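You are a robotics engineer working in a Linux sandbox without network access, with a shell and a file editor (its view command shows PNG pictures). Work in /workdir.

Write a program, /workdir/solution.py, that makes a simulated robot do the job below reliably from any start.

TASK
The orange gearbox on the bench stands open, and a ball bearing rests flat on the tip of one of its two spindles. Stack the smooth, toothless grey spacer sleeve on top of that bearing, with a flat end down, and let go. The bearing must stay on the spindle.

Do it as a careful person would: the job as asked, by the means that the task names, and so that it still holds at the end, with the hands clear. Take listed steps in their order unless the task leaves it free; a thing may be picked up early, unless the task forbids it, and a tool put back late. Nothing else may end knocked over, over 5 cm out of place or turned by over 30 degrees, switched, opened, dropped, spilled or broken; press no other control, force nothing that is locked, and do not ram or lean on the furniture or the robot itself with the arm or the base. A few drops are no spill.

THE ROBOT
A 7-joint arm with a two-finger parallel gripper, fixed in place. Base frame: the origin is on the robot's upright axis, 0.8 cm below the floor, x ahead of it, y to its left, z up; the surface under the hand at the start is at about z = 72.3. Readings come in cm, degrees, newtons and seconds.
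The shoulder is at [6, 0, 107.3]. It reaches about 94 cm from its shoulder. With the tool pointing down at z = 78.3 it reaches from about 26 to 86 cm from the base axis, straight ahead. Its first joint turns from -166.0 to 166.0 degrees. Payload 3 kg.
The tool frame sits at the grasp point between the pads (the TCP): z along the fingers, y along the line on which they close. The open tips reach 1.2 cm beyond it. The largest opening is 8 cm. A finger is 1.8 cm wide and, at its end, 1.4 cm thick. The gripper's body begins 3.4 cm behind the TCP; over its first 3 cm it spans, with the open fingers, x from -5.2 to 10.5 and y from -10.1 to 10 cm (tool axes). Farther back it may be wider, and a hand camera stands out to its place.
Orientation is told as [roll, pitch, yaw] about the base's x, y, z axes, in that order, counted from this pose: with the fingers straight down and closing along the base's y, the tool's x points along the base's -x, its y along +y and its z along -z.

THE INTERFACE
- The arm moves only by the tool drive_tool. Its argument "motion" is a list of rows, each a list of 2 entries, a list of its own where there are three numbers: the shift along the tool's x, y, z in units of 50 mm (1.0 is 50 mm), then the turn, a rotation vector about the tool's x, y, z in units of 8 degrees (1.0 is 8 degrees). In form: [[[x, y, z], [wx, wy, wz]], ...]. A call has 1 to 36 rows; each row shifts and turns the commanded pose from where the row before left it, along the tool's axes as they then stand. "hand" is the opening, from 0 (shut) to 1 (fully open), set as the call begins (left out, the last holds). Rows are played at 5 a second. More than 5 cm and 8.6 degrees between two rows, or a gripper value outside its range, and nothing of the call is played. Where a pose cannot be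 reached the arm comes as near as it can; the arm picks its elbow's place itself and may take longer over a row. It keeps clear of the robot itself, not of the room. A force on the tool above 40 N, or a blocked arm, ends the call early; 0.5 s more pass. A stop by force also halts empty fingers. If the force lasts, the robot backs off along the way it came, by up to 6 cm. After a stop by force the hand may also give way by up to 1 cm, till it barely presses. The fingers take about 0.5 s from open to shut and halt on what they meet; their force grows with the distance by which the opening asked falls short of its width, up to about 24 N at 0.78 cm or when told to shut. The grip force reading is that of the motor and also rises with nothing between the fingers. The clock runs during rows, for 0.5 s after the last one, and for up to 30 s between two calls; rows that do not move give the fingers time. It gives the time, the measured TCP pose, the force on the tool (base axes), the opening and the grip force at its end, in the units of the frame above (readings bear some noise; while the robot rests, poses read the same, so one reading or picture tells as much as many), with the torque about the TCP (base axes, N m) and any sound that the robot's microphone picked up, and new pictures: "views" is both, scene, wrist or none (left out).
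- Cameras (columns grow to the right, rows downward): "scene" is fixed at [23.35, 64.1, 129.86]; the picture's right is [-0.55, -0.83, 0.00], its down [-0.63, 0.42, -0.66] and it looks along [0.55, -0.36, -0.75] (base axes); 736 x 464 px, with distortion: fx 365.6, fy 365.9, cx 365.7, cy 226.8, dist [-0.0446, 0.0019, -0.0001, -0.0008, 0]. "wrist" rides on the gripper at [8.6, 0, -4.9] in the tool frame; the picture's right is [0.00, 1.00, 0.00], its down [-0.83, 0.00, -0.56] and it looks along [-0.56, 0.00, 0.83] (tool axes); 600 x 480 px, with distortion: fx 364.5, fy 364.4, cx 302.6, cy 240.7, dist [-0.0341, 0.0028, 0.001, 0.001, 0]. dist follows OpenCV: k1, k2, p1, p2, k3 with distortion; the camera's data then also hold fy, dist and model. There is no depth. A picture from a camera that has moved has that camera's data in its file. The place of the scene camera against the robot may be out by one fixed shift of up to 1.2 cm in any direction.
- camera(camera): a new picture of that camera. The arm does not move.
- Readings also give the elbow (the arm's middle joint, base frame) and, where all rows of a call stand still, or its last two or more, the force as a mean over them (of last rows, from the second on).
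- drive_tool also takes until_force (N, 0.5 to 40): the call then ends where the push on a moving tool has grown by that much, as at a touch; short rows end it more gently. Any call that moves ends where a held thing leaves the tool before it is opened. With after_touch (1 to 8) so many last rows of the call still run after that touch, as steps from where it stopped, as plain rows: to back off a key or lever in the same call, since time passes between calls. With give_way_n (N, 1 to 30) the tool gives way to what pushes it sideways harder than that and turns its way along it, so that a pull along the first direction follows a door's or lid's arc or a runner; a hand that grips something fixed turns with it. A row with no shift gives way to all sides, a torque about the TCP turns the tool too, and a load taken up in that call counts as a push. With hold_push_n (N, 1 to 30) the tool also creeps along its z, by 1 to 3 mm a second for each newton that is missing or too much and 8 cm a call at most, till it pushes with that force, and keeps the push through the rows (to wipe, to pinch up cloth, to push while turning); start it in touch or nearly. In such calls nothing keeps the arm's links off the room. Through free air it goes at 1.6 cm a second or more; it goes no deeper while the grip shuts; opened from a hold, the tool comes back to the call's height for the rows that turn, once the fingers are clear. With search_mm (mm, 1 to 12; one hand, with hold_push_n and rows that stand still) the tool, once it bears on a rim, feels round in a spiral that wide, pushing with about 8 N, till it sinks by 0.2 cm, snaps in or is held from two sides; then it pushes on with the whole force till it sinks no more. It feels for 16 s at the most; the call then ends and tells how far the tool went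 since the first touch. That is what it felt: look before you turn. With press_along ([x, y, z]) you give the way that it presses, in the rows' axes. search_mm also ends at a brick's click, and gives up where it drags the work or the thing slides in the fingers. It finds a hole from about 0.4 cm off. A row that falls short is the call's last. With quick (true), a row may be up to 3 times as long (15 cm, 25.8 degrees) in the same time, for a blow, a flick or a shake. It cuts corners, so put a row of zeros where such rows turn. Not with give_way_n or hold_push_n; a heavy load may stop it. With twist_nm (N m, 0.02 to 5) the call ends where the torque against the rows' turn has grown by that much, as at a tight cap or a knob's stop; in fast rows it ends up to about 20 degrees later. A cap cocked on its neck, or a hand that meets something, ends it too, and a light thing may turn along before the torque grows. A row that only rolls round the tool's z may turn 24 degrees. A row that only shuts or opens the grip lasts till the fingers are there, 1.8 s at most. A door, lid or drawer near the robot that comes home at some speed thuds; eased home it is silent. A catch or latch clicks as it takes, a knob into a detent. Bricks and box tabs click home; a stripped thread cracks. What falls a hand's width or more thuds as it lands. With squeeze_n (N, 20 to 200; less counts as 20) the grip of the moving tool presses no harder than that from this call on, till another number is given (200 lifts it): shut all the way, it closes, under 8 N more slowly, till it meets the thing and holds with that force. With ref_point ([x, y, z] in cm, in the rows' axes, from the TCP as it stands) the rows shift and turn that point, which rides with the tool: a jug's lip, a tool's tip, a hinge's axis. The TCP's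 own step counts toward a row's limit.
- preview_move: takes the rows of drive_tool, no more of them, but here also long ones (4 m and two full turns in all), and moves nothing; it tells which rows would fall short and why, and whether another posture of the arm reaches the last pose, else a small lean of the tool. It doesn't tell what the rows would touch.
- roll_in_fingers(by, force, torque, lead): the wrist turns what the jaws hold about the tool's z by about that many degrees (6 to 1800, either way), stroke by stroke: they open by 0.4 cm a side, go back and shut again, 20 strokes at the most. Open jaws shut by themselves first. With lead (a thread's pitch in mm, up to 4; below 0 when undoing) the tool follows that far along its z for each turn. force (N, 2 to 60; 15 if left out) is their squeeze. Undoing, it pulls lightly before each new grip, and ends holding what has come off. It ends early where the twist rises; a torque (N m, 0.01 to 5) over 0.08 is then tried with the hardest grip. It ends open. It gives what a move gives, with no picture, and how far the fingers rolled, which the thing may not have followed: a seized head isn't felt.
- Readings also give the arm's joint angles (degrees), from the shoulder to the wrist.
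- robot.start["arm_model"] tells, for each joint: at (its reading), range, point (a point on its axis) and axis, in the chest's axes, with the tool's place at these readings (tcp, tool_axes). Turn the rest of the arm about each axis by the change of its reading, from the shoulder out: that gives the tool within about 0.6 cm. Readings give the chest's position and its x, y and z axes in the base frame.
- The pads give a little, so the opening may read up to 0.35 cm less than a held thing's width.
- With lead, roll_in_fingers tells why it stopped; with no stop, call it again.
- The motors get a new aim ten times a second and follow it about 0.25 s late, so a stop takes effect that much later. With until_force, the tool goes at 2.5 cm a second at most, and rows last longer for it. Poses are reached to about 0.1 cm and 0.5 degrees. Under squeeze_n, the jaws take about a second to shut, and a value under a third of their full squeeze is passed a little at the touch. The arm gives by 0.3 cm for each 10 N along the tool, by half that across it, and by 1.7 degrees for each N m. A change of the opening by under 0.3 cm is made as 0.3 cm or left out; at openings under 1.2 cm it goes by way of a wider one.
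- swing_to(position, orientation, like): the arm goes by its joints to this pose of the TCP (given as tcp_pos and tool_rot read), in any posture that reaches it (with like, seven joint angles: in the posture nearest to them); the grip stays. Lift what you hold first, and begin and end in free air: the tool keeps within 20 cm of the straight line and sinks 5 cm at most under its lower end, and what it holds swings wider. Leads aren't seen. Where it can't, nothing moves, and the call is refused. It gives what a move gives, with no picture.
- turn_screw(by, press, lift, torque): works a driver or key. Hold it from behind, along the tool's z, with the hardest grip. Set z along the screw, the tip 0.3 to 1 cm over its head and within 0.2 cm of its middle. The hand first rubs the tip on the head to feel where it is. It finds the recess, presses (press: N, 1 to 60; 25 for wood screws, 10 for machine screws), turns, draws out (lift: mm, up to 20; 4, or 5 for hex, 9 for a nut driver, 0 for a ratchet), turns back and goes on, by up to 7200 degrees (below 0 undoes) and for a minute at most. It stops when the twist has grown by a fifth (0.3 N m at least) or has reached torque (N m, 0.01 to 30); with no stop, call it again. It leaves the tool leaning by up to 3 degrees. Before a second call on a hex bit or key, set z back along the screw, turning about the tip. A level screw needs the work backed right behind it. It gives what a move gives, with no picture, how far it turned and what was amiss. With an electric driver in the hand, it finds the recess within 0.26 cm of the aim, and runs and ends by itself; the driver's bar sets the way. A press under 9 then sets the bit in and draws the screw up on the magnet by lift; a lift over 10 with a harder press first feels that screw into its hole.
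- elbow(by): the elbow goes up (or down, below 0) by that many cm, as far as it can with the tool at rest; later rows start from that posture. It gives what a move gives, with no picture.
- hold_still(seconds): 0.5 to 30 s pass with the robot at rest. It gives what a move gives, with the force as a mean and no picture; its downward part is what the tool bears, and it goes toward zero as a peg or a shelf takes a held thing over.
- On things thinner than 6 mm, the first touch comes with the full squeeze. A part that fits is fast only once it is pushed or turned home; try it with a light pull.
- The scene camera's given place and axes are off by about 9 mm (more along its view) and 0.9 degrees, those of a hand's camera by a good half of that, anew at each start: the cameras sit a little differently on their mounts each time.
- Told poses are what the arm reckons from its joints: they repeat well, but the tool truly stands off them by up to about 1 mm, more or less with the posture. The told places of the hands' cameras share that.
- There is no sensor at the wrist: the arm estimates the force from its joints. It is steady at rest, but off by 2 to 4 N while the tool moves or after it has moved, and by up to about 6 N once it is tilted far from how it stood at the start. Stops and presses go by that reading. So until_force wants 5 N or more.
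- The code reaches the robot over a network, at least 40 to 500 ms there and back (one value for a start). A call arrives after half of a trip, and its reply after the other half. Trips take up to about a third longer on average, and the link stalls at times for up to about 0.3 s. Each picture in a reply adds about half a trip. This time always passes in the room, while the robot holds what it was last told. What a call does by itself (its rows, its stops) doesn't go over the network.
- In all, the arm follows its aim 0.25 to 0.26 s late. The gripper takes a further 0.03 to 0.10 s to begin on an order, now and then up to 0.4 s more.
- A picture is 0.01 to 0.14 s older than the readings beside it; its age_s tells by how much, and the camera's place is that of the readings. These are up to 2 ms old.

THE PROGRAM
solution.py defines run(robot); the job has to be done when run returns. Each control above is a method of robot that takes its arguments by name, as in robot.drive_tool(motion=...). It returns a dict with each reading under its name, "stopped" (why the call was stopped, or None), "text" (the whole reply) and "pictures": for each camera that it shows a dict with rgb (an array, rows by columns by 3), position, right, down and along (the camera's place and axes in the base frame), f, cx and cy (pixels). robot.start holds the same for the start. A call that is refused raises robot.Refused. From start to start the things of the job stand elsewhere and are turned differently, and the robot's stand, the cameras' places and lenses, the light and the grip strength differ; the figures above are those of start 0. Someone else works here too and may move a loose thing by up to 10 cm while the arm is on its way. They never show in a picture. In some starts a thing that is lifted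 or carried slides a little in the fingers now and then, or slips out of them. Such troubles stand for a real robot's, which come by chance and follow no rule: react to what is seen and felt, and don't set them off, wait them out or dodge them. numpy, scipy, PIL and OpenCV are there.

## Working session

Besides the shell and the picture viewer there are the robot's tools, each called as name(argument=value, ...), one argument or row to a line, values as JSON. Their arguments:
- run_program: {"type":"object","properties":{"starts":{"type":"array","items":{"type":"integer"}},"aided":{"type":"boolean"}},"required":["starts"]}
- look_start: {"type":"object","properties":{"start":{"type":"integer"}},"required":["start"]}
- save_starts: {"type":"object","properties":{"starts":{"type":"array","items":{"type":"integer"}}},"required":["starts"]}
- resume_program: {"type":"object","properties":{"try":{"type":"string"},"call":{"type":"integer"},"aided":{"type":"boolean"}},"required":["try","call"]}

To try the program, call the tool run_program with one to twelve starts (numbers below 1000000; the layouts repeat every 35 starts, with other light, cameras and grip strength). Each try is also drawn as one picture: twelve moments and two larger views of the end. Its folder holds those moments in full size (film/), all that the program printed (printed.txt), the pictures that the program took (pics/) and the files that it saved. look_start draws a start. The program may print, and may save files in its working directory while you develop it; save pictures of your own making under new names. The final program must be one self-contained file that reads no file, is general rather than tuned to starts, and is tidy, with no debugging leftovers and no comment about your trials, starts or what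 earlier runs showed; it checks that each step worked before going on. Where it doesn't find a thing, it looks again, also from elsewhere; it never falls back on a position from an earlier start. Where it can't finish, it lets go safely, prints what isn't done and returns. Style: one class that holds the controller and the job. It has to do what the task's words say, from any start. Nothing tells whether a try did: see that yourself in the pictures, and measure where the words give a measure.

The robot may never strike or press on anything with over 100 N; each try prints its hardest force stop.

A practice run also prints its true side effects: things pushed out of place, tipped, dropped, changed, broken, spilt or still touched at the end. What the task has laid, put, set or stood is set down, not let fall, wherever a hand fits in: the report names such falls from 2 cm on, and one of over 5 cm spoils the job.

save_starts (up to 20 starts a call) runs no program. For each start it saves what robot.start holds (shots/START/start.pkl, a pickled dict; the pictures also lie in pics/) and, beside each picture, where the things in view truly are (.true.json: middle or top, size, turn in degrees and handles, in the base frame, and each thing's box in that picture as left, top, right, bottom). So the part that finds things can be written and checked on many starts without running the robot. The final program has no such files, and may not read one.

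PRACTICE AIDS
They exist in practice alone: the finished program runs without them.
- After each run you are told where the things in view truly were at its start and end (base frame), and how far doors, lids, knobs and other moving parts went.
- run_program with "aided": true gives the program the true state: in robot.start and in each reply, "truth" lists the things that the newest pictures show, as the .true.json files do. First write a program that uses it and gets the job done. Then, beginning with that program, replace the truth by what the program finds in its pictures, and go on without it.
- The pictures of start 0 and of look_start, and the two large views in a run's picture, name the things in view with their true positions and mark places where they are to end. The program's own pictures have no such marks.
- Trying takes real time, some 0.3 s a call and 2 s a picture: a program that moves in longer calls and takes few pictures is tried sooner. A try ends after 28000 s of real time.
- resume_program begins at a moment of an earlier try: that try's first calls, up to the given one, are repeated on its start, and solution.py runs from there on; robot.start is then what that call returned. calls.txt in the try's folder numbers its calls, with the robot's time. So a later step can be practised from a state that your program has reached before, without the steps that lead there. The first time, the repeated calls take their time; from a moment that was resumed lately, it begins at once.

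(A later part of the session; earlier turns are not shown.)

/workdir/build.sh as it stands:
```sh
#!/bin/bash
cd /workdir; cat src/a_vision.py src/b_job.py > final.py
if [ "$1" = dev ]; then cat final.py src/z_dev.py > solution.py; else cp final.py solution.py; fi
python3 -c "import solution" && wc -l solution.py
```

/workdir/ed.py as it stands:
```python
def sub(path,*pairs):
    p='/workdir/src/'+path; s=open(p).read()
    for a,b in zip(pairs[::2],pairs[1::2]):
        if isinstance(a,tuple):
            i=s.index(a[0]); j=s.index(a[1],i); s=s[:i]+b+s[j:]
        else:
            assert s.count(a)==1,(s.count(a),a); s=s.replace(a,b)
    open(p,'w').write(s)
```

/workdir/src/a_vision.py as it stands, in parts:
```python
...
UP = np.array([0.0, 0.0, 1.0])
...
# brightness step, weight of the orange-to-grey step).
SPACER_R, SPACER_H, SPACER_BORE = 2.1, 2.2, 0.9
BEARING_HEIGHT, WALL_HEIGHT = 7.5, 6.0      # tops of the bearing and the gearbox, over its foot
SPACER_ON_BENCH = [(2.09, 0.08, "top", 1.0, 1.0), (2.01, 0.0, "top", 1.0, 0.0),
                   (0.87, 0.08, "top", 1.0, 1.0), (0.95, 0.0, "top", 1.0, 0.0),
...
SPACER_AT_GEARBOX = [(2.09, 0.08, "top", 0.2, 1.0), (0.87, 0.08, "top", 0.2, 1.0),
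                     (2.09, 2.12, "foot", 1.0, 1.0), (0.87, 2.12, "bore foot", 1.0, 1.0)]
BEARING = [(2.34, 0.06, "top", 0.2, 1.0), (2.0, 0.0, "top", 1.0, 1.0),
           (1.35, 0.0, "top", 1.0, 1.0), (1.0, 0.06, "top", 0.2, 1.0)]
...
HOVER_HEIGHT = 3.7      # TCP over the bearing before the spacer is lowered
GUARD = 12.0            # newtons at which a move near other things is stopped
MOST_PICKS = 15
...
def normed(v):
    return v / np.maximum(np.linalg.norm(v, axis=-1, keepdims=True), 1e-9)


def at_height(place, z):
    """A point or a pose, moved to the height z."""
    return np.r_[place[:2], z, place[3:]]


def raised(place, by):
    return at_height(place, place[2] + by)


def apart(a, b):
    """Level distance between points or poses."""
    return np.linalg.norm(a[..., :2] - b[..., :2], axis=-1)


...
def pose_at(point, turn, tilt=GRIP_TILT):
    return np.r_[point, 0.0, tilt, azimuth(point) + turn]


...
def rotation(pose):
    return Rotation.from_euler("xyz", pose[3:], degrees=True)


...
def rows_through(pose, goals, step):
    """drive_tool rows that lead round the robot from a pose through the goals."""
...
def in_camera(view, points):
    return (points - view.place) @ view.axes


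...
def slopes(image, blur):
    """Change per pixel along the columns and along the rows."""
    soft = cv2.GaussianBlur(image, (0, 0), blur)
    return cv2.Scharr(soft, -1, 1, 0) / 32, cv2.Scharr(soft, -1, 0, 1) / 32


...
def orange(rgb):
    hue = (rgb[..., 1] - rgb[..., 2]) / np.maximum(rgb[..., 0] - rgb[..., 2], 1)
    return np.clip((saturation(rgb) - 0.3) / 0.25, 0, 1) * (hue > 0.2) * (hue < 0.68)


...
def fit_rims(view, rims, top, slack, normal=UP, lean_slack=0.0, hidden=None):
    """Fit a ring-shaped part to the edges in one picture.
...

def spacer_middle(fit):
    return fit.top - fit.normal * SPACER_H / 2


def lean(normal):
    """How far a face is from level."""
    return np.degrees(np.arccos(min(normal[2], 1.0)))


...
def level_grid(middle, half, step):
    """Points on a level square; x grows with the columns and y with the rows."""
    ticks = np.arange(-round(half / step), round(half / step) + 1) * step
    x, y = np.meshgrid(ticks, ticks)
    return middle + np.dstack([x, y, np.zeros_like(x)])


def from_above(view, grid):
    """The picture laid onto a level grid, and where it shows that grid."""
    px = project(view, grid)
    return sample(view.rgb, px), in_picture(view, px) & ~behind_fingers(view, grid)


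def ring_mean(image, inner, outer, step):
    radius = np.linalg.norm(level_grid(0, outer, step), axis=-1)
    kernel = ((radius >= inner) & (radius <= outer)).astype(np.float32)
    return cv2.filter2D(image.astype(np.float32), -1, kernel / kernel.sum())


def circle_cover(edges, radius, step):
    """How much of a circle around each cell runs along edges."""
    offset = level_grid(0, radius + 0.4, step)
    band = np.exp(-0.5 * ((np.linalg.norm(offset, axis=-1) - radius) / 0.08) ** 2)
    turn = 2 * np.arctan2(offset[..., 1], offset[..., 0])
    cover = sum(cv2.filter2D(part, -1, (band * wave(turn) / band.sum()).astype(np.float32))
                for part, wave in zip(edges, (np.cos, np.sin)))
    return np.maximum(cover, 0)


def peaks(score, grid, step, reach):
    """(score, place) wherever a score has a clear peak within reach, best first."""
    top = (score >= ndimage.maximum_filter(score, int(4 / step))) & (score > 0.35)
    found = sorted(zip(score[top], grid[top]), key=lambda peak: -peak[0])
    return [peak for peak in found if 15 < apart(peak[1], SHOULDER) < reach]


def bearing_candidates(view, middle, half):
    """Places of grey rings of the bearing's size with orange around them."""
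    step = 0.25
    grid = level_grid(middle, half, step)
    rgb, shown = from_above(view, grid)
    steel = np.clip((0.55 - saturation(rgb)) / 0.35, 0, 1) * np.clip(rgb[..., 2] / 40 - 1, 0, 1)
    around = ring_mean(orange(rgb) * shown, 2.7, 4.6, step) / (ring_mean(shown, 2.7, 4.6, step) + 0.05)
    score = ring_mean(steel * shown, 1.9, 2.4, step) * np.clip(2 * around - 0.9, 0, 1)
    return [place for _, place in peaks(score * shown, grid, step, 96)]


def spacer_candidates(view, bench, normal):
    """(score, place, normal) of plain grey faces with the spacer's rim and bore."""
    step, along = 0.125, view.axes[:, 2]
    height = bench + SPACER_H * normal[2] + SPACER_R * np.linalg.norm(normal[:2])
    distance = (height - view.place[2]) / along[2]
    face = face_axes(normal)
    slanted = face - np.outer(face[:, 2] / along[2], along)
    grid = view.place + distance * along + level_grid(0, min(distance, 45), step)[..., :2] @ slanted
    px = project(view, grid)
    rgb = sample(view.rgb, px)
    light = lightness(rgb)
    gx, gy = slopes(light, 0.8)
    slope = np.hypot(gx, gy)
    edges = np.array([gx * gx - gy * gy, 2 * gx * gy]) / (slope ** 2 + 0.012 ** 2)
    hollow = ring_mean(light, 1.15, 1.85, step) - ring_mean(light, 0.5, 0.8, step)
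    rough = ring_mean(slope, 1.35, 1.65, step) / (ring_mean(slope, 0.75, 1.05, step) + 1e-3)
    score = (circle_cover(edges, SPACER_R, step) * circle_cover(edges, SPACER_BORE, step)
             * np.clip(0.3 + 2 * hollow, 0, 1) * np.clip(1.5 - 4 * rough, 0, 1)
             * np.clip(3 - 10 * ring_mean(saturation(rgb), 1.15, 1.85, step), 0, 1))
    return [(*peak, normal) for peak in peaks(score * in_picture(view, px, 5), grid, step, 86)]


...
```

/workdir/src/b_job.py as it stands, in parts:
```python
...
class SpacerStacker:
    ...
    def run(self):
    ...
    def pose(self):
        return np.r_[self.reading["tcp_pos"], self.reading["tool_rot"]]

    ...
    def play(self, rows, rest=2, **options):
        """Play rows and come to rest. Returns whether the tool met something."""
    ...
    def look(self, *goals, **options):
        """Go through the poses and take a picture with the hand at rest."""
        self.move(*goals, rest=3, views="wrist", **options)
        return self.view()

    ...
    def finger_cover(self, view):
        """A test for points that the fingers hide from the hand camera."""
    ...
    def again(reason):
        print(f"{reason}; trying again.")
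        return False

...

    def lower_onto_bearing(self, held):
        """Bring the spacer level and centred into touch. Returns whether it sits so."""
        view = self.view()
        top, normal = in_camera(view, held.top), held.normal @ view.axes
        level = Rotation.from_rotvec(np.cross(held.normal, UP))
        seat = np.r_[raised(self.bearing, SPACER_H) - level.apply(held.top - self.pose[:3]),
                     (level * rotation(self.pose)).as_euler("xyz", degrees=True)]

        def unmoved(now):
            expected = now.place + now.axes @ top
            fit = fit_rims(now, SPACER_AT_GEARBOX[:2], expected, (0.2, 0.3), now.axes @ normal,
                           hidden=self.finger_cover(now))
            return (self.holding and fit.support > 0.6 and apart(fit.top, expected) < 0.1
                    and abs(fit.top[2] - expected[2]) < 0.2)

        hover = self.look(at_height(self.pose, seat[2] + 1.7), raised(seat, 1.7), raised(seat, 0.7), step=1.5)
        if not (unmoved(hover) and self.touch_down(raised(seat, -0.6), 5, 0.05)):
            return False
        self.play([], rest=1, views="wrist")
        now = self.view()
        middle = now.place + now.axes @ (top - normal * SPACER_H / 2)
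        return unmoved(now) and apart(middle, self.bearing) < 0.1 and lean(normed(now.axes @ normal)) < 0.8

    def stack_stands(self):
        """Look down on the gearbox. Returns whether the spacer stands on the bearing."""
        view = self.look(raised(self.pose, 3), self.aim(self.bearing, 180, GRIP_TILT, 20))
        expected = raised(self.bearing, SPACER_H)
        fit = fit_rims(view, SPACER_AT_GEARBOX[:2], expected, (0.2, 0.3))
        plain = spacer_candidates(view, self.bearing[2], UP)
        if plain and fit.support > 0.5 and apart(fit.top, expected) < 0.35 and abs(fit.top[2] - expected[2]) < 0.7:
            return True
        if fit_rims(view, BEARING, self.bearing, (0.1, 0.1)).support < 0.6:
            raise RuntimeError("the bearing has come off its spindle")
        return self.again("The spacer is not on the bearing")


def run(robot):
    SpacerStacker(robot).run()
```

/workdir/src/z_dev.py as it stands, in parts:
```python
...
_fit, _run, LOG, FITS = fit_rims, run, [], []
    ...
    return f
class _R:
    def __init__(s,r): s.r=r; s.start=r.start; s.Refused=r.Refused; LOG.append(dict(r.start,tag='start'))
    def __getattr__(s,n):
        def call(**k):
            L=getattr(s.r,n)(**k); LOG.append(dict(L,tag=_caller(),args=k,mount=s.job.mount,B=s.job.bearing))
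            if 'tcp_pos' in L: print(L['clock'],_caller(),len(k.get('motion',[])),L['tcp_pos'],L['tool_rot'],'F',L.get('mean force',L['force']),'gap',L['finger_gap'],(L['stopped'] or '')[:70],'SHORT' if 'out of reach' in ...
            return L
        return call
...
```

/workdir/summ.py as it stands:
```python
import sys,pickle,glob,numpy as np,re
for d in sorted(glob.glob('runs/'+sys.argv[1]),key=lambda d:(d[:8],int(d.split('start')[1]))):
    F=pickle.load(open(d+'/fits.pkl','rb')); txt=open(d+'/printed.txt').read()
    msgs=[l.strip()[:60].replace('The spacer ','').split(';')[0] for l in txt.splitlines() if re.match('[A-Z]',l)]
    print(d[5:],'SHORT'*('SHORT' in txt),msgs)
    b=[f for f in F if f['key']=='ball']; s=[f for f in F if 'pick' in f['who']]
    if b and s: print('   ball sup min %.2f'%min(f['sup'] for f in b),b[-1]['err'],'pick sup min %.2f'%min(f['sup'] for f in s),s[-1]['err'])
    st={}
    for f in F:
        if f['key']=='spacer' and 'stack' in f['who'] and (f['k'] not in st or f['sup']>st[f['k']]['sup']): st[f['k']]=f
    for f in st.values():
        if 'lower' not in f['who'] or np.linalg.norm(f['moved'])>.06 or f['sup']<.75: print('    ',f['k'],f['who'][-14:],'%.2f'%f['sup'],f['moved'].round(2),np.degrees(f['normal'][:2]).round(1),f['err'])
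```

View /tmp/a.png

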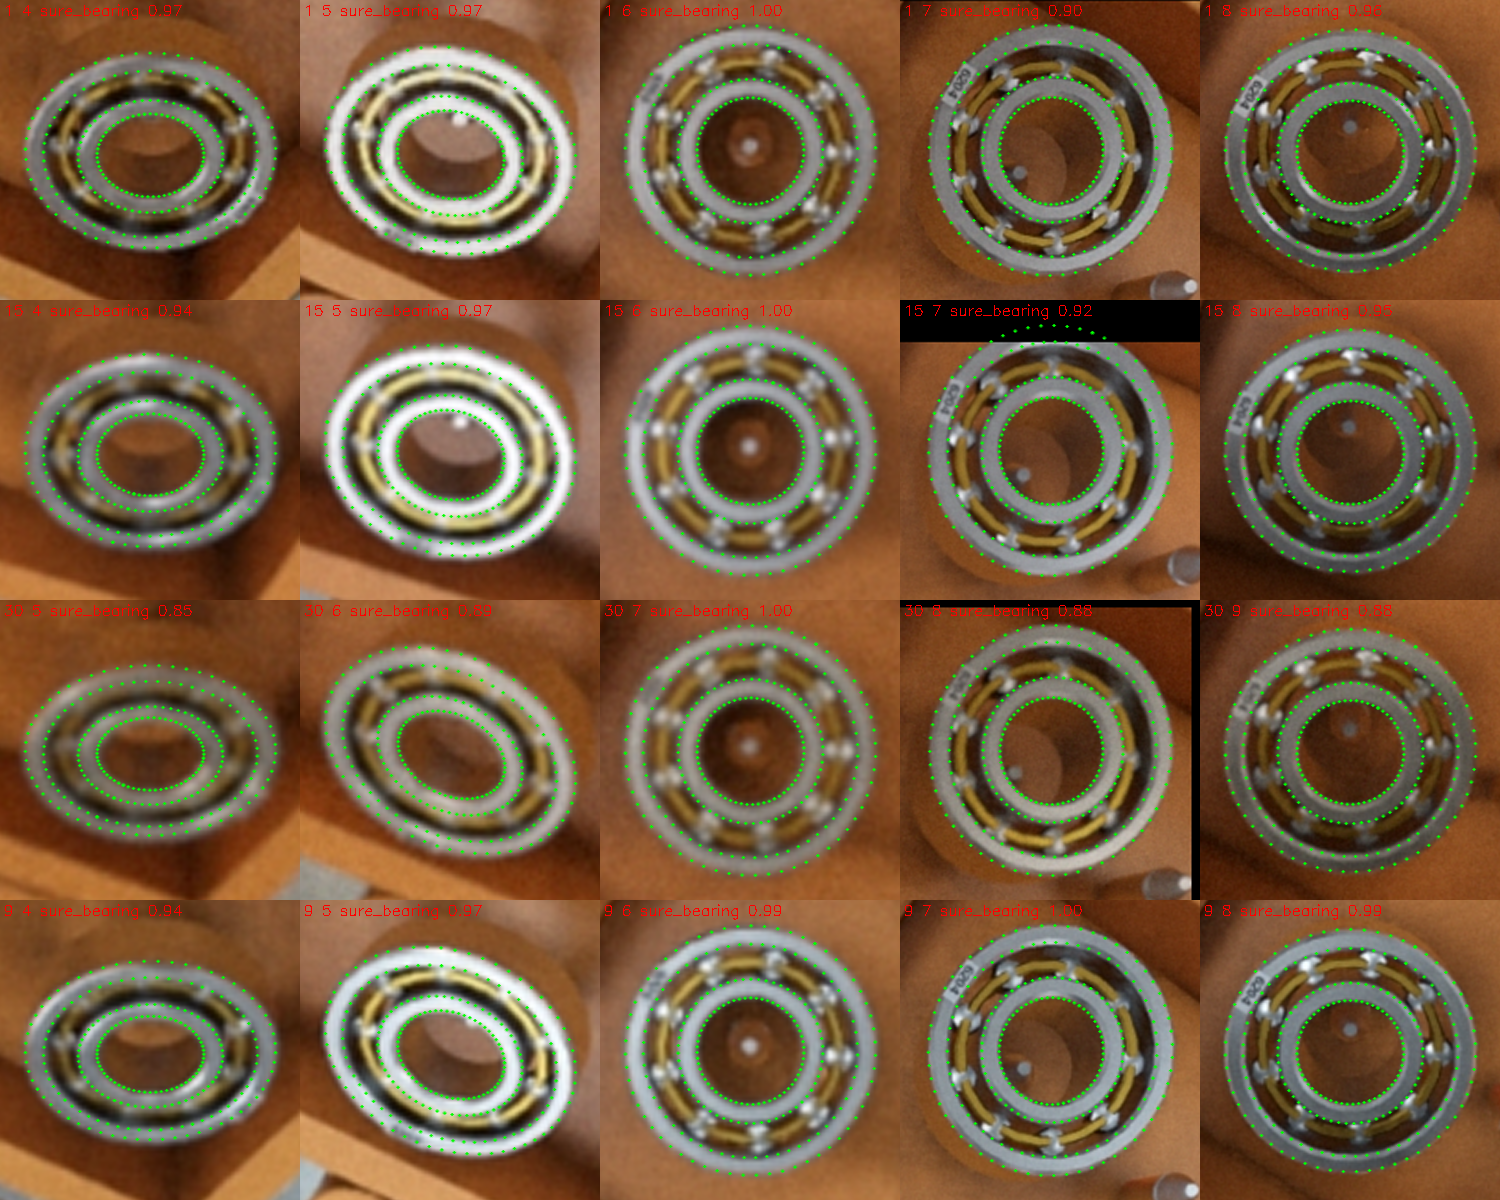

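```bash
cd /workdir && python3 - <<'E'
from ed import sub
sub('a_vision.py',
('def circle_cover(','    offset = level_grid(0, radius + 0.4'),
'''def edge_field(gx, gy, faint):
    """Edge directions as doubled angles, fading out where the slope is faint."""
    return np.array([gx * gx - gy * gy, 2 * gx * gy]) / (gx * gx + gy * gy + faint ** 2)


def circle_cover(edges, radius, step):
    """How much of a circle around each cell runs along edges."""
''',
('def bearing_candidates(','def spacer_candidates('),
'''def bearing_candidates(view, middle, half):
    """Places of rings of the bearing's size with orange around them."""
    step = 0.2
    grid = level_grid(middle, half, step)
    rgb, shown = from_above(view, grid)
    edges = edge_field(*slopes(np.log(rgb[..., 2] + 25), 0.6), 0.03)
    around = (ring_mean(orange(rgb) * shown, 2.7, 4.6, step)
              / (ring_mean(shown, 2.7, 4.6, step) + 0.05))
    score = (circle_cover(edges, BEARING_R, step) * circle_cover(edges, BEARING_BORE, step)
             * np.clip(2.5 * around - 0.8, 0, 1))
    return [place for _, place in peaks(score * shown, grid, step, 96)]


''',
'''    slope = np.hypot(gx, gy)
    edges = np.array([gx * gx - gy * gy, 2 * gx * gy]) / (slope ** 2 + 0.012 ** 2)
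''','''    slope, edges = np.hypot(gx, gy), edge_field(gx, gy, 0.012)
''',
'''SPACER_R, SPACER_H, SPACER_BORE = 2.1, 2.2, 0.9
''','''SPACER_R, SPACER_H, SPACER_BORE = 2.1, 2.2, 0.9
BEARING_R, BEARING_H, BEARING_BORE = 2.4, 1.4, 0.95
''',
'''def spacer_middle(fit):''','''def spacer_is_at(view, top, normal, across, along, hidden=None):
    """Whether the spacer's top face shows there, give or take across and along the sight."""
    fit = fit_rims(view, SPACER_AT_GEARBOX[:2], top, (0.2, 0.3), normal, hidden=hidden)
    sight, shift = normed(top - view.place), fit.top - top
    return (fit.support > 0.6 and abs(shift @ sight) < along
            and np.linalg.norm(np.cross(shift, sight)) < across)


def spacer_middle(fit):''')
sub('b_job.py',
('    def lower_onto_bearing(','def run(robot)'),
'''    def lower_onto_bearing(self, held):
        """Bring the spacer level and centred into touch. Returns whether it sits so."""
        view = self.view()
        top, normal = in_camera(view, held.top), held.normal @ view.axes
        level = Rotation.from_rotvec(np.cross(held.normal, UP))
        seat = np.r_[raised(self.bearing, SPACER_H) - level.apply(held.top - self.pose[:3]),
                     (level * rotation(self.pose)).as_euler("xyz", degrees=True)]

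        def top_face(view):
            return view.place + view.axes @ top, view.axes @ normal

        def unmoved(view):
            hidden = self.finger_cover(view)
            return self.holding and spacer_is_at(view, *top_face(view), 0.04, 0.2, hidden)

        def imbalance(view):
            """The share of the stack's balance that the spacer's offset and lean use up."""
            middle, axis = top_face(view)
            offset = apart(middle - (SPACER_H + BEARING_H) * axis, self.bearing)
            return offset / TOPPLING_OFFSET + lean(axis) / TOPPLING_LEAN

        way = [at_height(self.pose, seat[2] + 1.7), raised(seat, 1.7), raised(seat, 0.7)]
        view, touch = self.look(*way, step=1.5), seat[2]
        for allowed in (0.3, 0.37, 0.44, 0.5):
            if not unmoved(view):
                break
            rows = rows_through(self.pose, [raised(seat, 0.45), raised(seat, -0.6)], 0.06)
            met = self.play(rows, until_force=5, views="wrist")
            if met and abs(self.pose[2] - touch) < 0.2 and imbalance(self.view()) < allowed:
                return unmoved(self.view())
            touch = self.pose[2]
            view = self.look(at_height(self.pose, seat[2] + 0.6), step=0.2)
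        return False

    def stack_stands(self):
        """Look aslant on the gearbox. Returns whether the spacer stands on the bearing."""
        view = self.look(raised(self.pose, 3), pose_at(raised(self.bearing, 9), 180))
        if spacer_is_at(view, raised(self.bearing, SPACER_H), UP, 0.3, 0.7):
            return True
        if fit_rims(view, BEARING, self.bearing, (0.1, 0.1)).support < 0.6:
            raise RuntimeError("the bearing has come off its spindle")
        return self.again("The spacer is not on the bearing")


''')
sub('a_vision.py','''GUARD = 12.0 ''','''TOPPLING_OFFSET = 0.3   # the stack falls if the spacer is set down so far off the spindle
TOPPLING_LEAN = 2.5     # or so far from level
GUARD = 12.0 ''')
sub('z_dev.py','''class _R:''','''_at=spacer_is_at
def spacer_is_at(view, top, normal, across, along, hidden=None):
    ok=_at(view,top,normal,across,along,hidden); s=normed(top-view.place); m=FITS[-1]['moved']
    B=LOG[-1]['B']
    print('    AT',ok,'across %.3f along %.2f'%(np.linalg.norm(np.cross(m,s)),m@s),'e %.3f lean %.2f dz %.2f'%(apart(top-3.6*normal,B),lean(normal),top[2]-2.2-B[2]))
    return ok
class _R:''')
E
./build.sh dev
```

```text
936 solution.py
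```

run_program(
  starts=[1,23,30,3,10,11],
  aided=true,
)

```text
start 1: the program ran to its end; ended at 119 s after 32 calls; force stops 1, the hardest at 40 N; side effects: none; picture: runs/012_start1/film.png
truly, at the start (base frame, cm): twenty-two millimetre bearing spacer middle [31.6, 51.5, 73.6], turned 29.0 degrees; ball bearing middle [77.1, 36.5, 79.2], turned 175.0 degrees; reducer pinion middle [39.6, 37.7, 73.7], turned 175.0 degrees; parts tray middle [39.6, 37.7, 73.7], turned -95.0 degrees; new spur gear middle [35.9, 20.0, 73.4], turned 175.0 degrees; twenty-four-tooth timing pulley middle [36.0, 9.9, 73.4], turned 175.0 degrees; sockets drawer middle [41.8, 38.1, 60.9], slid to 0.0 (shut 0.0, open 33.6); shaft coupling middle [35.2, 1.0, 74.4], turned 175.0 degrees
truly, at the end (base frame, cm): twenty-two millimetre bearing spacer middle [77.2, 36.5, 81.1], turned 37.0 degrees; ball bearing middle [77.1, 36.5, 79.2], turned 175.0 degrees; click wrench setting dial middle [85.2, 54.4, 94.1], turned to 0.0 degrees (shut 0.0, open 120.0); click wrench middle [84.4, 56.4, 95.8], turned to -0.0 degrees (shut 0.0, open 32.0); reducer pinion middle [39.6, 37.7, 73.7], turned 175.0 degrees; parts tray middle [39.6, 37.7, 73.7], turned -95.0 degrees; reducer cover middle [96.2, 36.6, 74.2], turned -95.0 degrees; new spur gear middle [35.9, 20.0, 73.4], turned 175.0 degrees; sockets drawer middle [41.8, 38.1, 60.9], slid to 0.0 (shut 0.0, open 33.6); thumb screw middle [99.6, 52.0, 73.7], turned 171.0 degrees; wiping cloth middle [93.2, 13.4, 72.5], its own corners [[87.7, 22.4, 72.5], [84.4, 8.8, 72.4], [98.3, 4.6, 72.5], [101.9, 18.8, 72.7]], 100% lying open
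truly, parts that move: sockets drawer slides from 0 (shut) to 336 (open) mm: 0 at the start, 0 to 0 on the way, 0 at the end; belt pluck button slides from 0 (shut) to 4 (open) mm: -0 at the start, -0 to -0 on the way, -0 at the end; click wrench setting dial turns from 0 (shut) to 120 (open) degrees: 0 at the start, 0 to 0 on the way, 0 at the end; click wrench turns from 0 (shut) to 32 (open) degrees: -0 at the start, -0 to -0 on the way, -0 at the end; fingers drawer slides from 0 (shut) to 336 (open) mm: 0 at the start, 0 to 0 on the way, 0 at the end

start 23: the program ran to its end; ended at 78 s after 24 calls; force stops 0; side effects: none; picture: runs/012_start23/film.png
truly, at the start (base frame, cm): twenty-two millimetre bearing spacer middle [34.4, 30.4, 71.7], turned -161.0 degrees; ball bearing middle [83.4, 38.7, 77.4], turned 179.0 degrees; reducer pinion middle [45.7, 37.2, 71.9], turned 179.0 degrees; parts tray middle [45.7, 37.2, 71.8], turned -91.0 degrees; new spur gear middle [43.4, 19.3, 71.6], turned 179.0 degrees
truly, at the end (base frame, cm): twenty-two millimetre bearing spacer middle [83.5, 38.8, 79.2], turned -120.0 degrees; ball bearing middle [83.4, 38.7, 77.4], turned 179.0 degrees; click wrench setting dial middle [90.3, 57.2, 92.2], turned to 0.0 degrees (shut 0.0, open 120.0); click wrench middle [89.3, 59.0, 93.9], turned to -0.0 degrees (shut 0.0, open 32.0); reducer pinion middle [45.7, 37.2, 71.9], turned 179.0 degrees; parts tray middle [45.7, 37.2, 71.8], turned -91.0 degrees; reducer cover middle [102.5, 40.2, 72.3], turned -91.0 degrees; new spur gear middle [43.4, 19.3, 71.6], turned 179.0 degrees; thumb screw middle [104.8, 55.8, 71.8], turned 175.0 degrees; sockets drawer middle [48.1, 37.8, 59.0], slid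 to 0.0 (shut 0.0, open 33.6); wiping cloth middle [101.2, 16.8, 70.6], its own corners [[95.0, 25.4, 70.6], [92.7, 11.5, 70.6], [106.9, 8.4, 70.6], [109.4, 22.8, 70.8]], 100% lying open
truly, parts that move: click wrench setting dial turns from 0 (shut) to 120 (open) degrees: 0 at the start, 0 to 0 on the way, 0 at the end; click wrench turns from 0 (shut) to 32 (open) degrees: -0 at the start, -0 to -0 on the way, -0 at the end; belt pluck button slides from 0 (shut) to 4 (open) mm: -0 at the start, -0 to -0 on the way, -0 at the end; sockets drawer slides from 0 (shut) to 336 (open) mm: 0 at the start, 0 to 0 on the way, 0 at the end; fingers drawer slides from 0 (shut) to 336 (open) mm: 0 at the start, 0 to 0 on the way, 0 at the end

start 30: the program ran to its end; ended at 81 s after 25 calls; force stops 0; side effects: none; picture: runs/012_start30/film.png
truly, at the start (base frame, cm): twenty-two millimetre bearing spacer middle [35.2, 47.7, 72.4], turned 71.0 degrees; shaft coupling middle [58.8, 6.4, 73.3], turned -180.0 degrees; twenty-four-tooth timing pulley middle [58.7, 15.4, 72.3], turned -180.0 degrees; gripper finger middle [60.6, -6.6, 73.1], turned -88.0 degrees; gripper finger middle [65.9, -6.5, 73.1], turned -90.0 degrees; new spur gear middle [57.7, 25.4, 72.3], turned -180.0 degrees; encoder battery middle [62.2, -20.2, 73.8], turned -82.0 degrees; belt pluck button middle [80.6, 5.6, 73.5], slid to -0.0 (shut 0.0, open 0.4); encoder battery middle [62.2, -25.5, 73.8], turned -101.0 degrees; tension carriage middle [87.2, -2.7, 74.6], slid to 0.0 (shut -0.4, open 0.4)
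truly, at the end (base frame, cm): twenty-two millimetre bearing spacer middle [81.8, 45.8, 79.9], turned 141.0 degrees; ball bearing middle [81.8, 45.8, 78.1], turned -180.0 degrees; reducer pinion middle [59.5, 43.4, 72.6], turned -180.0 degrees; click wrench setting dial middle [88.2, 64.4, 92.9], turned to 0.0 degrees (shut 0.0, open 120.0); parts tray middle [59.5, 43.4, 72.6], turned -90.0 degrees; click wrench middle [87.1, 66.2, 94.7], turned to -0.0 degrees (shut 0.0, open 32.0); new spur gear middle [57.7, 25.4, 72.3], turned -180.0 degrees; reducer cover middle [100.8, 47.7, 73.1], turned -90.0 degrees; sockets drawer middle [46.5, 43.9, 59.7], slid to 0.0 (shut 0.0, open 33.6); wiping cloth middle [100.1, 24.4, 71.4], its own corners [[93.8, 32.8, 71.4], [91.8, 18.9, 71.3], [106.0, 16.1, 71.4], [108.2, 30.6, 71.6]], 100% lying open
truly, parts that move: belt pluck button slides from 0 (shut) to 4 (open) mm: -0 at the start, -0 to -0 on the way, -0 at the end; tension carriage slides from -4 (shut) to 4 (open) mm: 0 at the start, 0 to 0 on the way, 0 at the end; click wrench turns from 0 (shut) to 32 (open) degrees: -0 at the start, -0 to -0 on the way, -0 at the end; sockets drawer slides from 0 (shut) to 336 (open) mm: 0 at the start, 0 to 0 on the way, 0 at the end; fingers drawer slides from 0 (shut) to 336 (open) mm: 0 at the start, 0 to 0 on the way, 0 at the end; click wrench setting dial turns from 0 (shut) to 120 (open) degrees: 0 at the start, 0 to 0 on the way, 0 at the end

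start 3: the program ran to its end; ended at 81 s after 25 calls; force stops 0; side effects: none; picture: runs/012_start3/film.png
truly, at the start (base frame, cm): twenty-two millimetre bearing spacer middle [40.3, 1.7, 73.4], turned -101.0 degrees; ball bearing middle [77.3, 29.7, 79.1], turned 178.0 degrees; new spur gear middle [55.6, 7.2, 73.3], turned 178.0 degrees; reducer pinion middle [58.1, 25.1, 73.6], turned 178.0 degrees; parts tray middle [58.1, 25.1, 73.6], turned -92.0 degrees; twenty-four-tooth timing pulley middle [56.3, -2.9, 73.3], turned 178.0 degrees; sockets drawer middle [41.9, 29.2, 60.7], slid to 0.0 (shut 0.0, open 33.6); shaft coupling middle [56.0, -11.9, 74.3], turned 178.0 degrees
truly, at the end (base frame, cm): twenty-two millimetre bearing spacer middle [77.3, 29.7, 80.9], turned -13.0 degrees; ball bearing middle [77.3, 29.7, 79.1], turned 178.0 degrees; click wrench middle [83.4, 49.9, 95.7], turned to -0.0 degrees (shut 0.0, open 32.0); reducer pinion middle [58.1, 25.1, 73.6], turned 178.0 degrees; parts tray middle [58.1, 25.1, 73.6], turned -92.0 degrees; new spur gear middle [55.6, 7.2, 73.3], turned 178.0 degrees; reducer cover middle [96.4, 30.9, 74.1], turned -92.0 degrees; thumb screw middle [98.9, 46.5, 73.5], turned 174.0 degrees; twenty-four-tooth timing pulley middle [56.3, -2.9, 73.3], turned 178.0 degrees; sockets drawer middle [41.9, 29.2, 60.7], slid to 0.0 (shut 0.0, open 33.6); wiping cloth middle [94.7, 7.6, 72.4], its own corners [[88.7, 16.2, 72.4], [86.2, 2.4, 72.3], [100.3, -0.9, 72.4], [103.1, 13.4, 72.6]], 100% lying open; thumb screw middle [99.7, 53.9, 73.5], turned -179.0 degrees
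truly, parts that move: sockets drawer slides from 0 (shut) to 336 (open) mm: 0 at the start, 0 to 0 on the way, 0 at the end; click wrench setting dial turns from 0 (shut) to 120 (open) degrees: 0 at the start, 0 to 0 on the way, 0 at the end; click wrench turns from 0 (shut) to 32 (open) degrees: -0 at the start, -0 to -0 on the way, -0 at the end; fingers drawer slides from 0 (shut) to 336 (open) mm: 0 at the start, 0 to 0 on the way, 0 at the end; screws drawer slides from 0 (shut) to 336 (open) mm: 0 at the start, 0 to 0 on the way, 0 at the end; flanges drawer slides from 0 (shut) to 336 (open) mm: 0 at the start, 0 to 0 on the way, 0 at the end

start 10: the program ran to its end; ended at 88 s after 24 calls; force stops 0; side effects: none; picture: runs/012_start10/film.png
truly, at the start (base frame, cm): twenty-two millimetre bearing spacer middle [42.7, 56.7, 72.7], turned -86.0 degrees; ball bearing middle [78.1, 44.2, 78.4], turned -176.0 degrees; new spur gear middle [57.3, 40.4, 72.6], turned -176.0 degrees; twenty-four-tooth timing pulley middle [59.0, 30.5, 72.6], turned -176.0 degrees; shaft coupling middle [59.6, 21.5, 73.6], turned -176.0 degrees; reducer pinion middle [58.1, 58.5, 72.9], turned -176.0 degrees; parts tray middle [58.1, 58.5, 72.8], turned -86.0 degrees
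truly, at the end (base frame, cm): twenty-two millimetre bearing spacer middle [78.2, 44.2, 80.2], turned 13.0 degrees; ball bearing middle [78.1, 44.2, 78.4], turned -176.0 degrees; click wrench setting dial middle [83.4, 63.2, 93.2], turned to 0.0 degrees (shut 0.0, open 120.0); new spur gear middle [57.3, 40.4, 72.6], turned -176.0 degrees; click wrench middle [82.3, 64.9, 94.9], turned to -0.0 degrees (shut 0.0, open 32.0); reducer pinion middle [58.1, 58.5, 72.9], turned -176.0 degrees; parts tray middle [58.1, 58.5, 72.8], turned -86.0 degrees; twenty-four-tooth timing pulley middle [59.0, 30.5, 72.6], turned -176.0 degrees; shaft coupling middle [59.6, 21.5, 73.6], turned -176.0 degrees; reducer cover middle [97.0, 47.3, 73.3], turned -86.0 degrees; thumb screw middle [98.0, 63.0, 72.8], turned 180.0 degrees; wiping cloth middle [97.7, 23.9, 71.7], its own corners [[90.8, 31.9, 71.7], [89.7, 17.9, 71.6], [104.1, 16.0, 71.7], [105.4, 30.6, 71.8]], 100% lying open
truly, parts that move: click wrench setting dial turns from 0 (shut) to 120 (open) degrees: 0 at the start, 0 to 0 on the way, 0 at the end; click wrench turns from 0 (shut) to 32 (open) degrees: -0 at the start, -0 to -0 on the way, -0 at the end

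start 11: the program ran to its end; ended at 214 s after 76 calls; force stops 0; side effects: none; picture: runs/012_start11/film.png
truly, at the start (base frame, cm): twenty-two millimetre bearing spacer middle [40.6, 30.0, 72.5], turned -113.0 degrees; ball bearing middle [74.5, 39.7, 78.2], turned 178.0 degrees; new spur gear middle [53.4, 36.3, 72.4], turned 178.0 degrees; reducer pinion middle [55.9, 54.2, 72.7], turned 178.0 degrees; parts tray middle [55.9, 54.2, 72.7], turned -92.0 degrees; twenty-four-tooth timing pulley middle [54.1, 26.2, 72.4], turned 178.0 degrees; sockets drawer middle [39.2, 39.2, 59.8], slid to 0.0 (shut 0.0, open 33.6); shaft coupling middle [53.9, 17.2, 73.4], turned 178.0 degrees
truly, at the end (base frame, cm): twenty-two millimetre bearing spacer middle [74.5, 39.8, 80.0], turned 91.0 degrees; ball bearing middle [74.5, 39.7, 78.2], turned 178.0 degrees; new spur gear middle [53.4, 36.3, 72.4], turned 178.0 degrees; click wrench setting dial middle [81.6, 58.1, 93.1], turned to 0.0 degrees (shut 0.0, open 120.0); click wrench middle [80.6, 60.0, 94.8], turned to -0.0 degrees (shut 0.0, open 32.0); reducer pinion middle [55.9, 54.2, 72.7], turned 178.0 degrees; parts tray middle [55.9, 54.2, 72.7], turned -92.0 degrees; twenty-four-tooth timing pulley middle [54.1, 26.2, 72.4], turned 178.0 degrees; shaft coupling middle [53.9, 17.2, 73.4], turned 178.0 degrees; reducer cover middle [93.6, 41.0, 73.2], turned -92.0 degrees; thumb screw middle [96.1, 56.6, 72.7], turned 174.0 degrees; wiping cloth middle [92.0, 17.7, 71.5], its own corners [[86.0, 26.3, 71.5], [83.5, 12.5, 71.4], [97.6, 9.2, 71.5], [100.3, 23.6, 71.7]], 100% lying open
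truly, parts that move: sockets drawer slides from 0 (shut) to 336 (open) mm: 0 at the start, 0 to 0 on the way, 0 at the end; belt pluck button slides from 0 (shut) to 4 (open) mm: -0 at the start, -0 to -0 on the way, -0 at the end; click wrench setting dial turns from 0 (shut) to 120 (open) degrees: 0 at the start, 0 to 0 on the way, 0 at the end; click wrench turns from 0 (shut) to 32 (open) degrees: -0 at the start, -0 to -0 on the way, -0 at the end
```

```bash
cd /workdir; python3 summ.py '012*' | grep -v "^     " ; grep -H "    AT" runs/012*/printed.txt | cut -c10-; echo; grep -v "fit measure_bearing\|AT" runs/012_start1/printed.txt | sed -n 9,45p | cut -c1-190
```

```text
012_start1  ['is no longer where it was', 'Done: the spacer stands on the bearing, and the hand is clea']
   ball sup min 0.90 [-0.05, 0.05, 0.04, 0] pick sup min 0.24 [0.03, 0.02, 0.09, 0]
012_start3  ['Done: the spacer stands on the bearing, and the hand is clea']
   ball sup min 0.89 [0.03, -0.13, -0.11, 0] pick sup min 0.82 [-0.02, -0.16, 0.09, 0]
012_start10  ['Done: the spacer stands on the bearing, and the hand is clea']
   ball sup min 0.89 [0.02, 0.05, -0.11, 0] pick sup min 0.76 [0.07, -0.01, -0.07, 0]
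012_start11  ['does not sit true on the bearing', 'does not sit true on the bearing', 'has slid too far in the fingers', 'has slipped out of the fingers', 'has slipped out of the fingers', 'does not sit true on the bearing', 'Done: the spacer stands on the bearing, and the hand is clea']
   ball sup min 0.86 [-0.0, 0.04, -0.05, 0] pick sup min 0.74 [0.02, 0.03, 0.05, 0]
012_start23  ['Done: the spacer stands on the bearing, and the hand is clea']
   ball sup min 0.82 [0.03, 0.05, -0.12, 0] pick sup min 0.80 [-0.01, 0.02, 0.02, 0]
012_start30  ['Done: the spacer stands on the bearing, and the hand is clea']
   ball sup min 0.85 [-0.0, -0.05, -0.01, 0] pick sup min 0.76 [-0.04, 0.01, 0.06, 0]
start1/printed.txt:    AT True across 0.014 along -0.03 e 0.050 lean 0.67 dz 0.72
start1/printed.txt:    AT True across 0.013 along -0.03 e 0.060 lean 0.00 dz 0.11
start1/printed.txt:    AT True across 0.066 along -0.08 e 0.000 lean 0.00 dz 0.00
start10/printed.txt:    AT True across 0.014 along -0.10 e 0.045 lean 0.64 dz 0.70
start10/printed.txt:    AT True across 0.009 along -0.11 e 0.038 lean 0.00 dz -0.00
start10/printed.txt:    AT True across 0.027 along -0.05 e 0.000 lean 0.00 dz 0.00
start11/printed.txt:    AT False across 0.154 along 0.18 e 0.128 lean 0.09 dz 0.69
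start11/printed.txt:    AT False across 0.203 along 0.24 e 0.025 lean 0.06 dz 0.66
start11/printed.txt:    AT False across 0.100 along 0.15 e 0.021 lean 0.42 dz 0.72
start11/printed.txt:    AT True across 0.014 along -0.06 e 0.064 lean 0.74 dz 0.76
start11/printed.txt:    AT True across 0.014 along -0.07 e 0.089 lean 0.08 dz 0.58
start11/printed.txt:    AT True across 0.014 along -0.07 e 0.031 lean 0.00 dz 0.60
start11/printed.txt:    AT True across 0.012 along -0.06 e 0.039 lean 0.66 dz 0.04
start11/printed.txt:    AT True across 0.043 along -0.04 e 0.000 lean 0.00 dz 0.00
start23/printed.txt:    AT True across 0.009 along -0.04 e 0.060 lean 0.00 dz 0.73
start23/printed.txt:    AT True across 0.007 along -0.01 e 0.041 lean 0.00 dz 0.05
start23/printed.txt:    AT True across 0.063 along -0.10 e 0.000 lean 0.00 dz 0.00
start3/printed.txt:    AT True across 0.030 along -0.11 e 0.069 lean 0.00 dz 0.68
start3/printed.txt:    AT True across 0.028 along -0.10 e 0.081 lean 0.00 dz 0.01
start3/printed.txt:    AT True across 0.069 along -0.09 e 0.000 lean 0.00 dz 0.00
start30/printed.txt:    AT True across 0.002 along -0.02 e 0.068 lean 0.00 dz 0.67
start30/printed.txt:    AT True across 0.003 along -0.01 e 0.035 lean 0.00 dz 0.03
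start30/printed.txt:    AT True across 0.035 along -0.02 e 0.000 lean 0.00 dz 0.00

40.1 fly_to/move 24 [29.13, 49.68, 90.04] [0.1, 30.1, -140.4] F [0.89, -0.41, 1.43] gap 8.0  
41.9 fly_to/move 4 [29.13, 49.67, 90.04] [0.1, 30.0, -139.9] F [0.86, 0.06, 1.51] gap 8.0  
    fit pick_spacer/find_spacer spacer sup 0.99 moved [-0.02  0.06  0.7 ] lean [0. 0.] ERR [-0.05, -0.01, 0.64, 0]
49.6 fly_to/move 31 [32.83, 52.38, 87.44] [0.1, 30.0, 35.5] F [1.13, -1.13, -0.8] gap 5.59  
54.5 fly_to/move 9 [32.74, 52.37, 79.06] [0.1, 30.0, 35.5] F [0.72, 0.38, 1.07] gap 5.59  
    fit pick_spacer/refit spacer sup 0.24 moved [-0.43 -0.14  0.2 ] lean [0. 0.] ERR [1.92, 5.35, 0.84, 0]
The spacer is no longer where it was; trying again.
56.6 empty_hand 4 [32.74, 52.37, 79.06] [0.1, 30.0, 35.5] F [0.89, 0.36, 1.26] gap 5.59  
59.2 empty_hand/move 8 [32.63, 52.4, 87.47] [0.1, 30.0, 35.5] F [0.72, 0.37, 0.8] gap 5.59  
66.8 fly_to/move 32 [30.53, 50.06, 89.99] [-0.1, 29.9, -135.2] F [-0.93, -1.82, 1.32] gap 8.0  
68.6 fly_to/move 4 [30.37, 50.03, 90.09] [-0.1, 29.9, -135.3] F [0.32, -0.39, 1.49] gap 8.0  
    fit pick_spacer/find_spacer spacer sup 0.98 moved [0.1  0.11 0.46] lean [0. 0.] ERR [0.08, 0.11, 0.4, 0]
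72.8 fly_to/move 10 [25.95, 45.84, 90.08] [0.0, 30.4, -176.0] F [0.69, -0.16, 2.42] gap 8.0  
74.6 fly_to/move 4 [26.12, 45.86, 90.09] [0.0, 29.7, -176.0] F [0.18, 0.35, 4.06] gap 8.0  
    fit pick_spacer/find_spacer spacer sup 0.97 moved [-0.02  0.15  0.79] lean [0. 0.] ERR [0.04, -0.03, 0.74, 0]
77.3 fly_to/move 6 [27.72, 45.54, 87.42] [0.0, 30.1, -162.7] F [-0.53, -0.7, 1.79] gap 5.59  
82.2 fly_to/move 9 [27.82, 45.53, 79.02] [0.0, 30.1, -162.7] F [0.54, -0.23, 3.44] gap 5.59  
    fit pick_spacer/refit spacer sup 0.88 moved [-0.    0.06 -0.59] lean [0. 0.] ERR [0.03, 0.03, 0.15, 0]
85.2 pick_spacer/move 6 [29.23, 46.01, 76.24] [-0.1, 30.1, -162.7] F [2.84, 0.35, 2.17] gap 5.59  
88.7 pick_spacer/touch_down 17 [29.22, 45.95, 73.96] [0.0, 30.1, -163.2] F [1.5, 1.4, 0.4] gap 5.59 stopped in row 13: the force on the tool passed its limit at 40 N (the 
90.2 pick_spacer/touch_down 6 [29.22, 45.97, 73.95] [0.0, 30.1, -163.2] F [1.8, 1.5, 1.5] gap 5.59 stopped in row 3: the force on the tool changed by as much as was aske 
92.0 look/move 4 [29.29, 46.02, 74.38] [0.0, 30.1, -162.7] F [2.58, 0.06, 0.79] gap 5.59  
    fit pick_spacer/refit spacer sup 0.94 moved [-0.   -0.   -0.06] lean [0. 0.] ERR [0.03, 0.02, 0.09, 0]
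94.3 pick_spacer 4 [29.28, 46.01, 74.38] [0.0, 30.1, -162.7] F [2.4, -0.04, 0.78] gap 4.14  
101.0 look/move 27 [65.56, 37.84, 83.55] [0.2, 29.9, -152.6] F [0.24, -0.84, 0.44] gap 4.14  
    fit stack/measure_held ball sup 0.90 moved [ 0.01  0.01 -0.  ] lean [0. 0.] ERR [-0.05, 0.05, 0.04, 0]
    fit stack/measure_held spacer sup 0.89 moved [-0.04  0.01 -0.04] lean [0.4 0.2] ERR [-0.03, 0.02, 0.12, 0]
    fit stack/measure_held spacer sup 0.89 moved [-0.04  0.01  0.46] lean [0.4 0.2] ERR [-0.03, 0.02, 0.12, 0]
    fit stack/measure_held spacer sup 0.89 moved [-0.04  0.01  0.96] lean [0.4 0.2] ERR [-0.03, 0.02, 0.12, 0]
105.1 look/move 13 [77.12, 36.58, 82.47] [-0.1, 30.1, -152.7] F [1.73, 0.14, 0.04] gap 4.14  
    fit stack/lower_onto_bearing spacer sup 0.96 moved [ 0.02 -0.01  0.03] lean [ 0.3 -0.1] ERR [-0.06, 0.06, 0.09, 0]
109.6 stack/lower_onto_bearing 25 [77.17, 36.53, 81.89] [0.5, 30.2, -152.5] F [0.2, -0.2, 1.2] gap 4.14 stopped in row 16: the force on the tool changed by as much as was ask 
    fit stack/lower_onto_bearing spacer sup 1.00 moved [ 0.02 -0.01  0.03] lean [-0.1  0.2] ERR [0.0, -0.0, 0.08, 0]
112.0 stack 5 [77.19, 36.56, 81.88] [0.5, 30.3, -152.5] F [-0.36, -0.09, 2.65] gap 5.64  
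114.6 stack/move 8 [77.2, 36.56, 85.91] [0.5, 30.3, -152.5] F [1.77, 0.93, 0.26] gap 5.64  
116.6 look/move 5 [77.01, 36.48, 88.93] [-0.1, 30.4, -152.8] F [0.06, 2.23, 3.55] gap 5.64  
    fit stack_stands spacer sup 0.97 moved [ 0.08 -0.02  0.06] lean [0. 0.] ERR [-0.07, 0.02, 0.01, 0]
```

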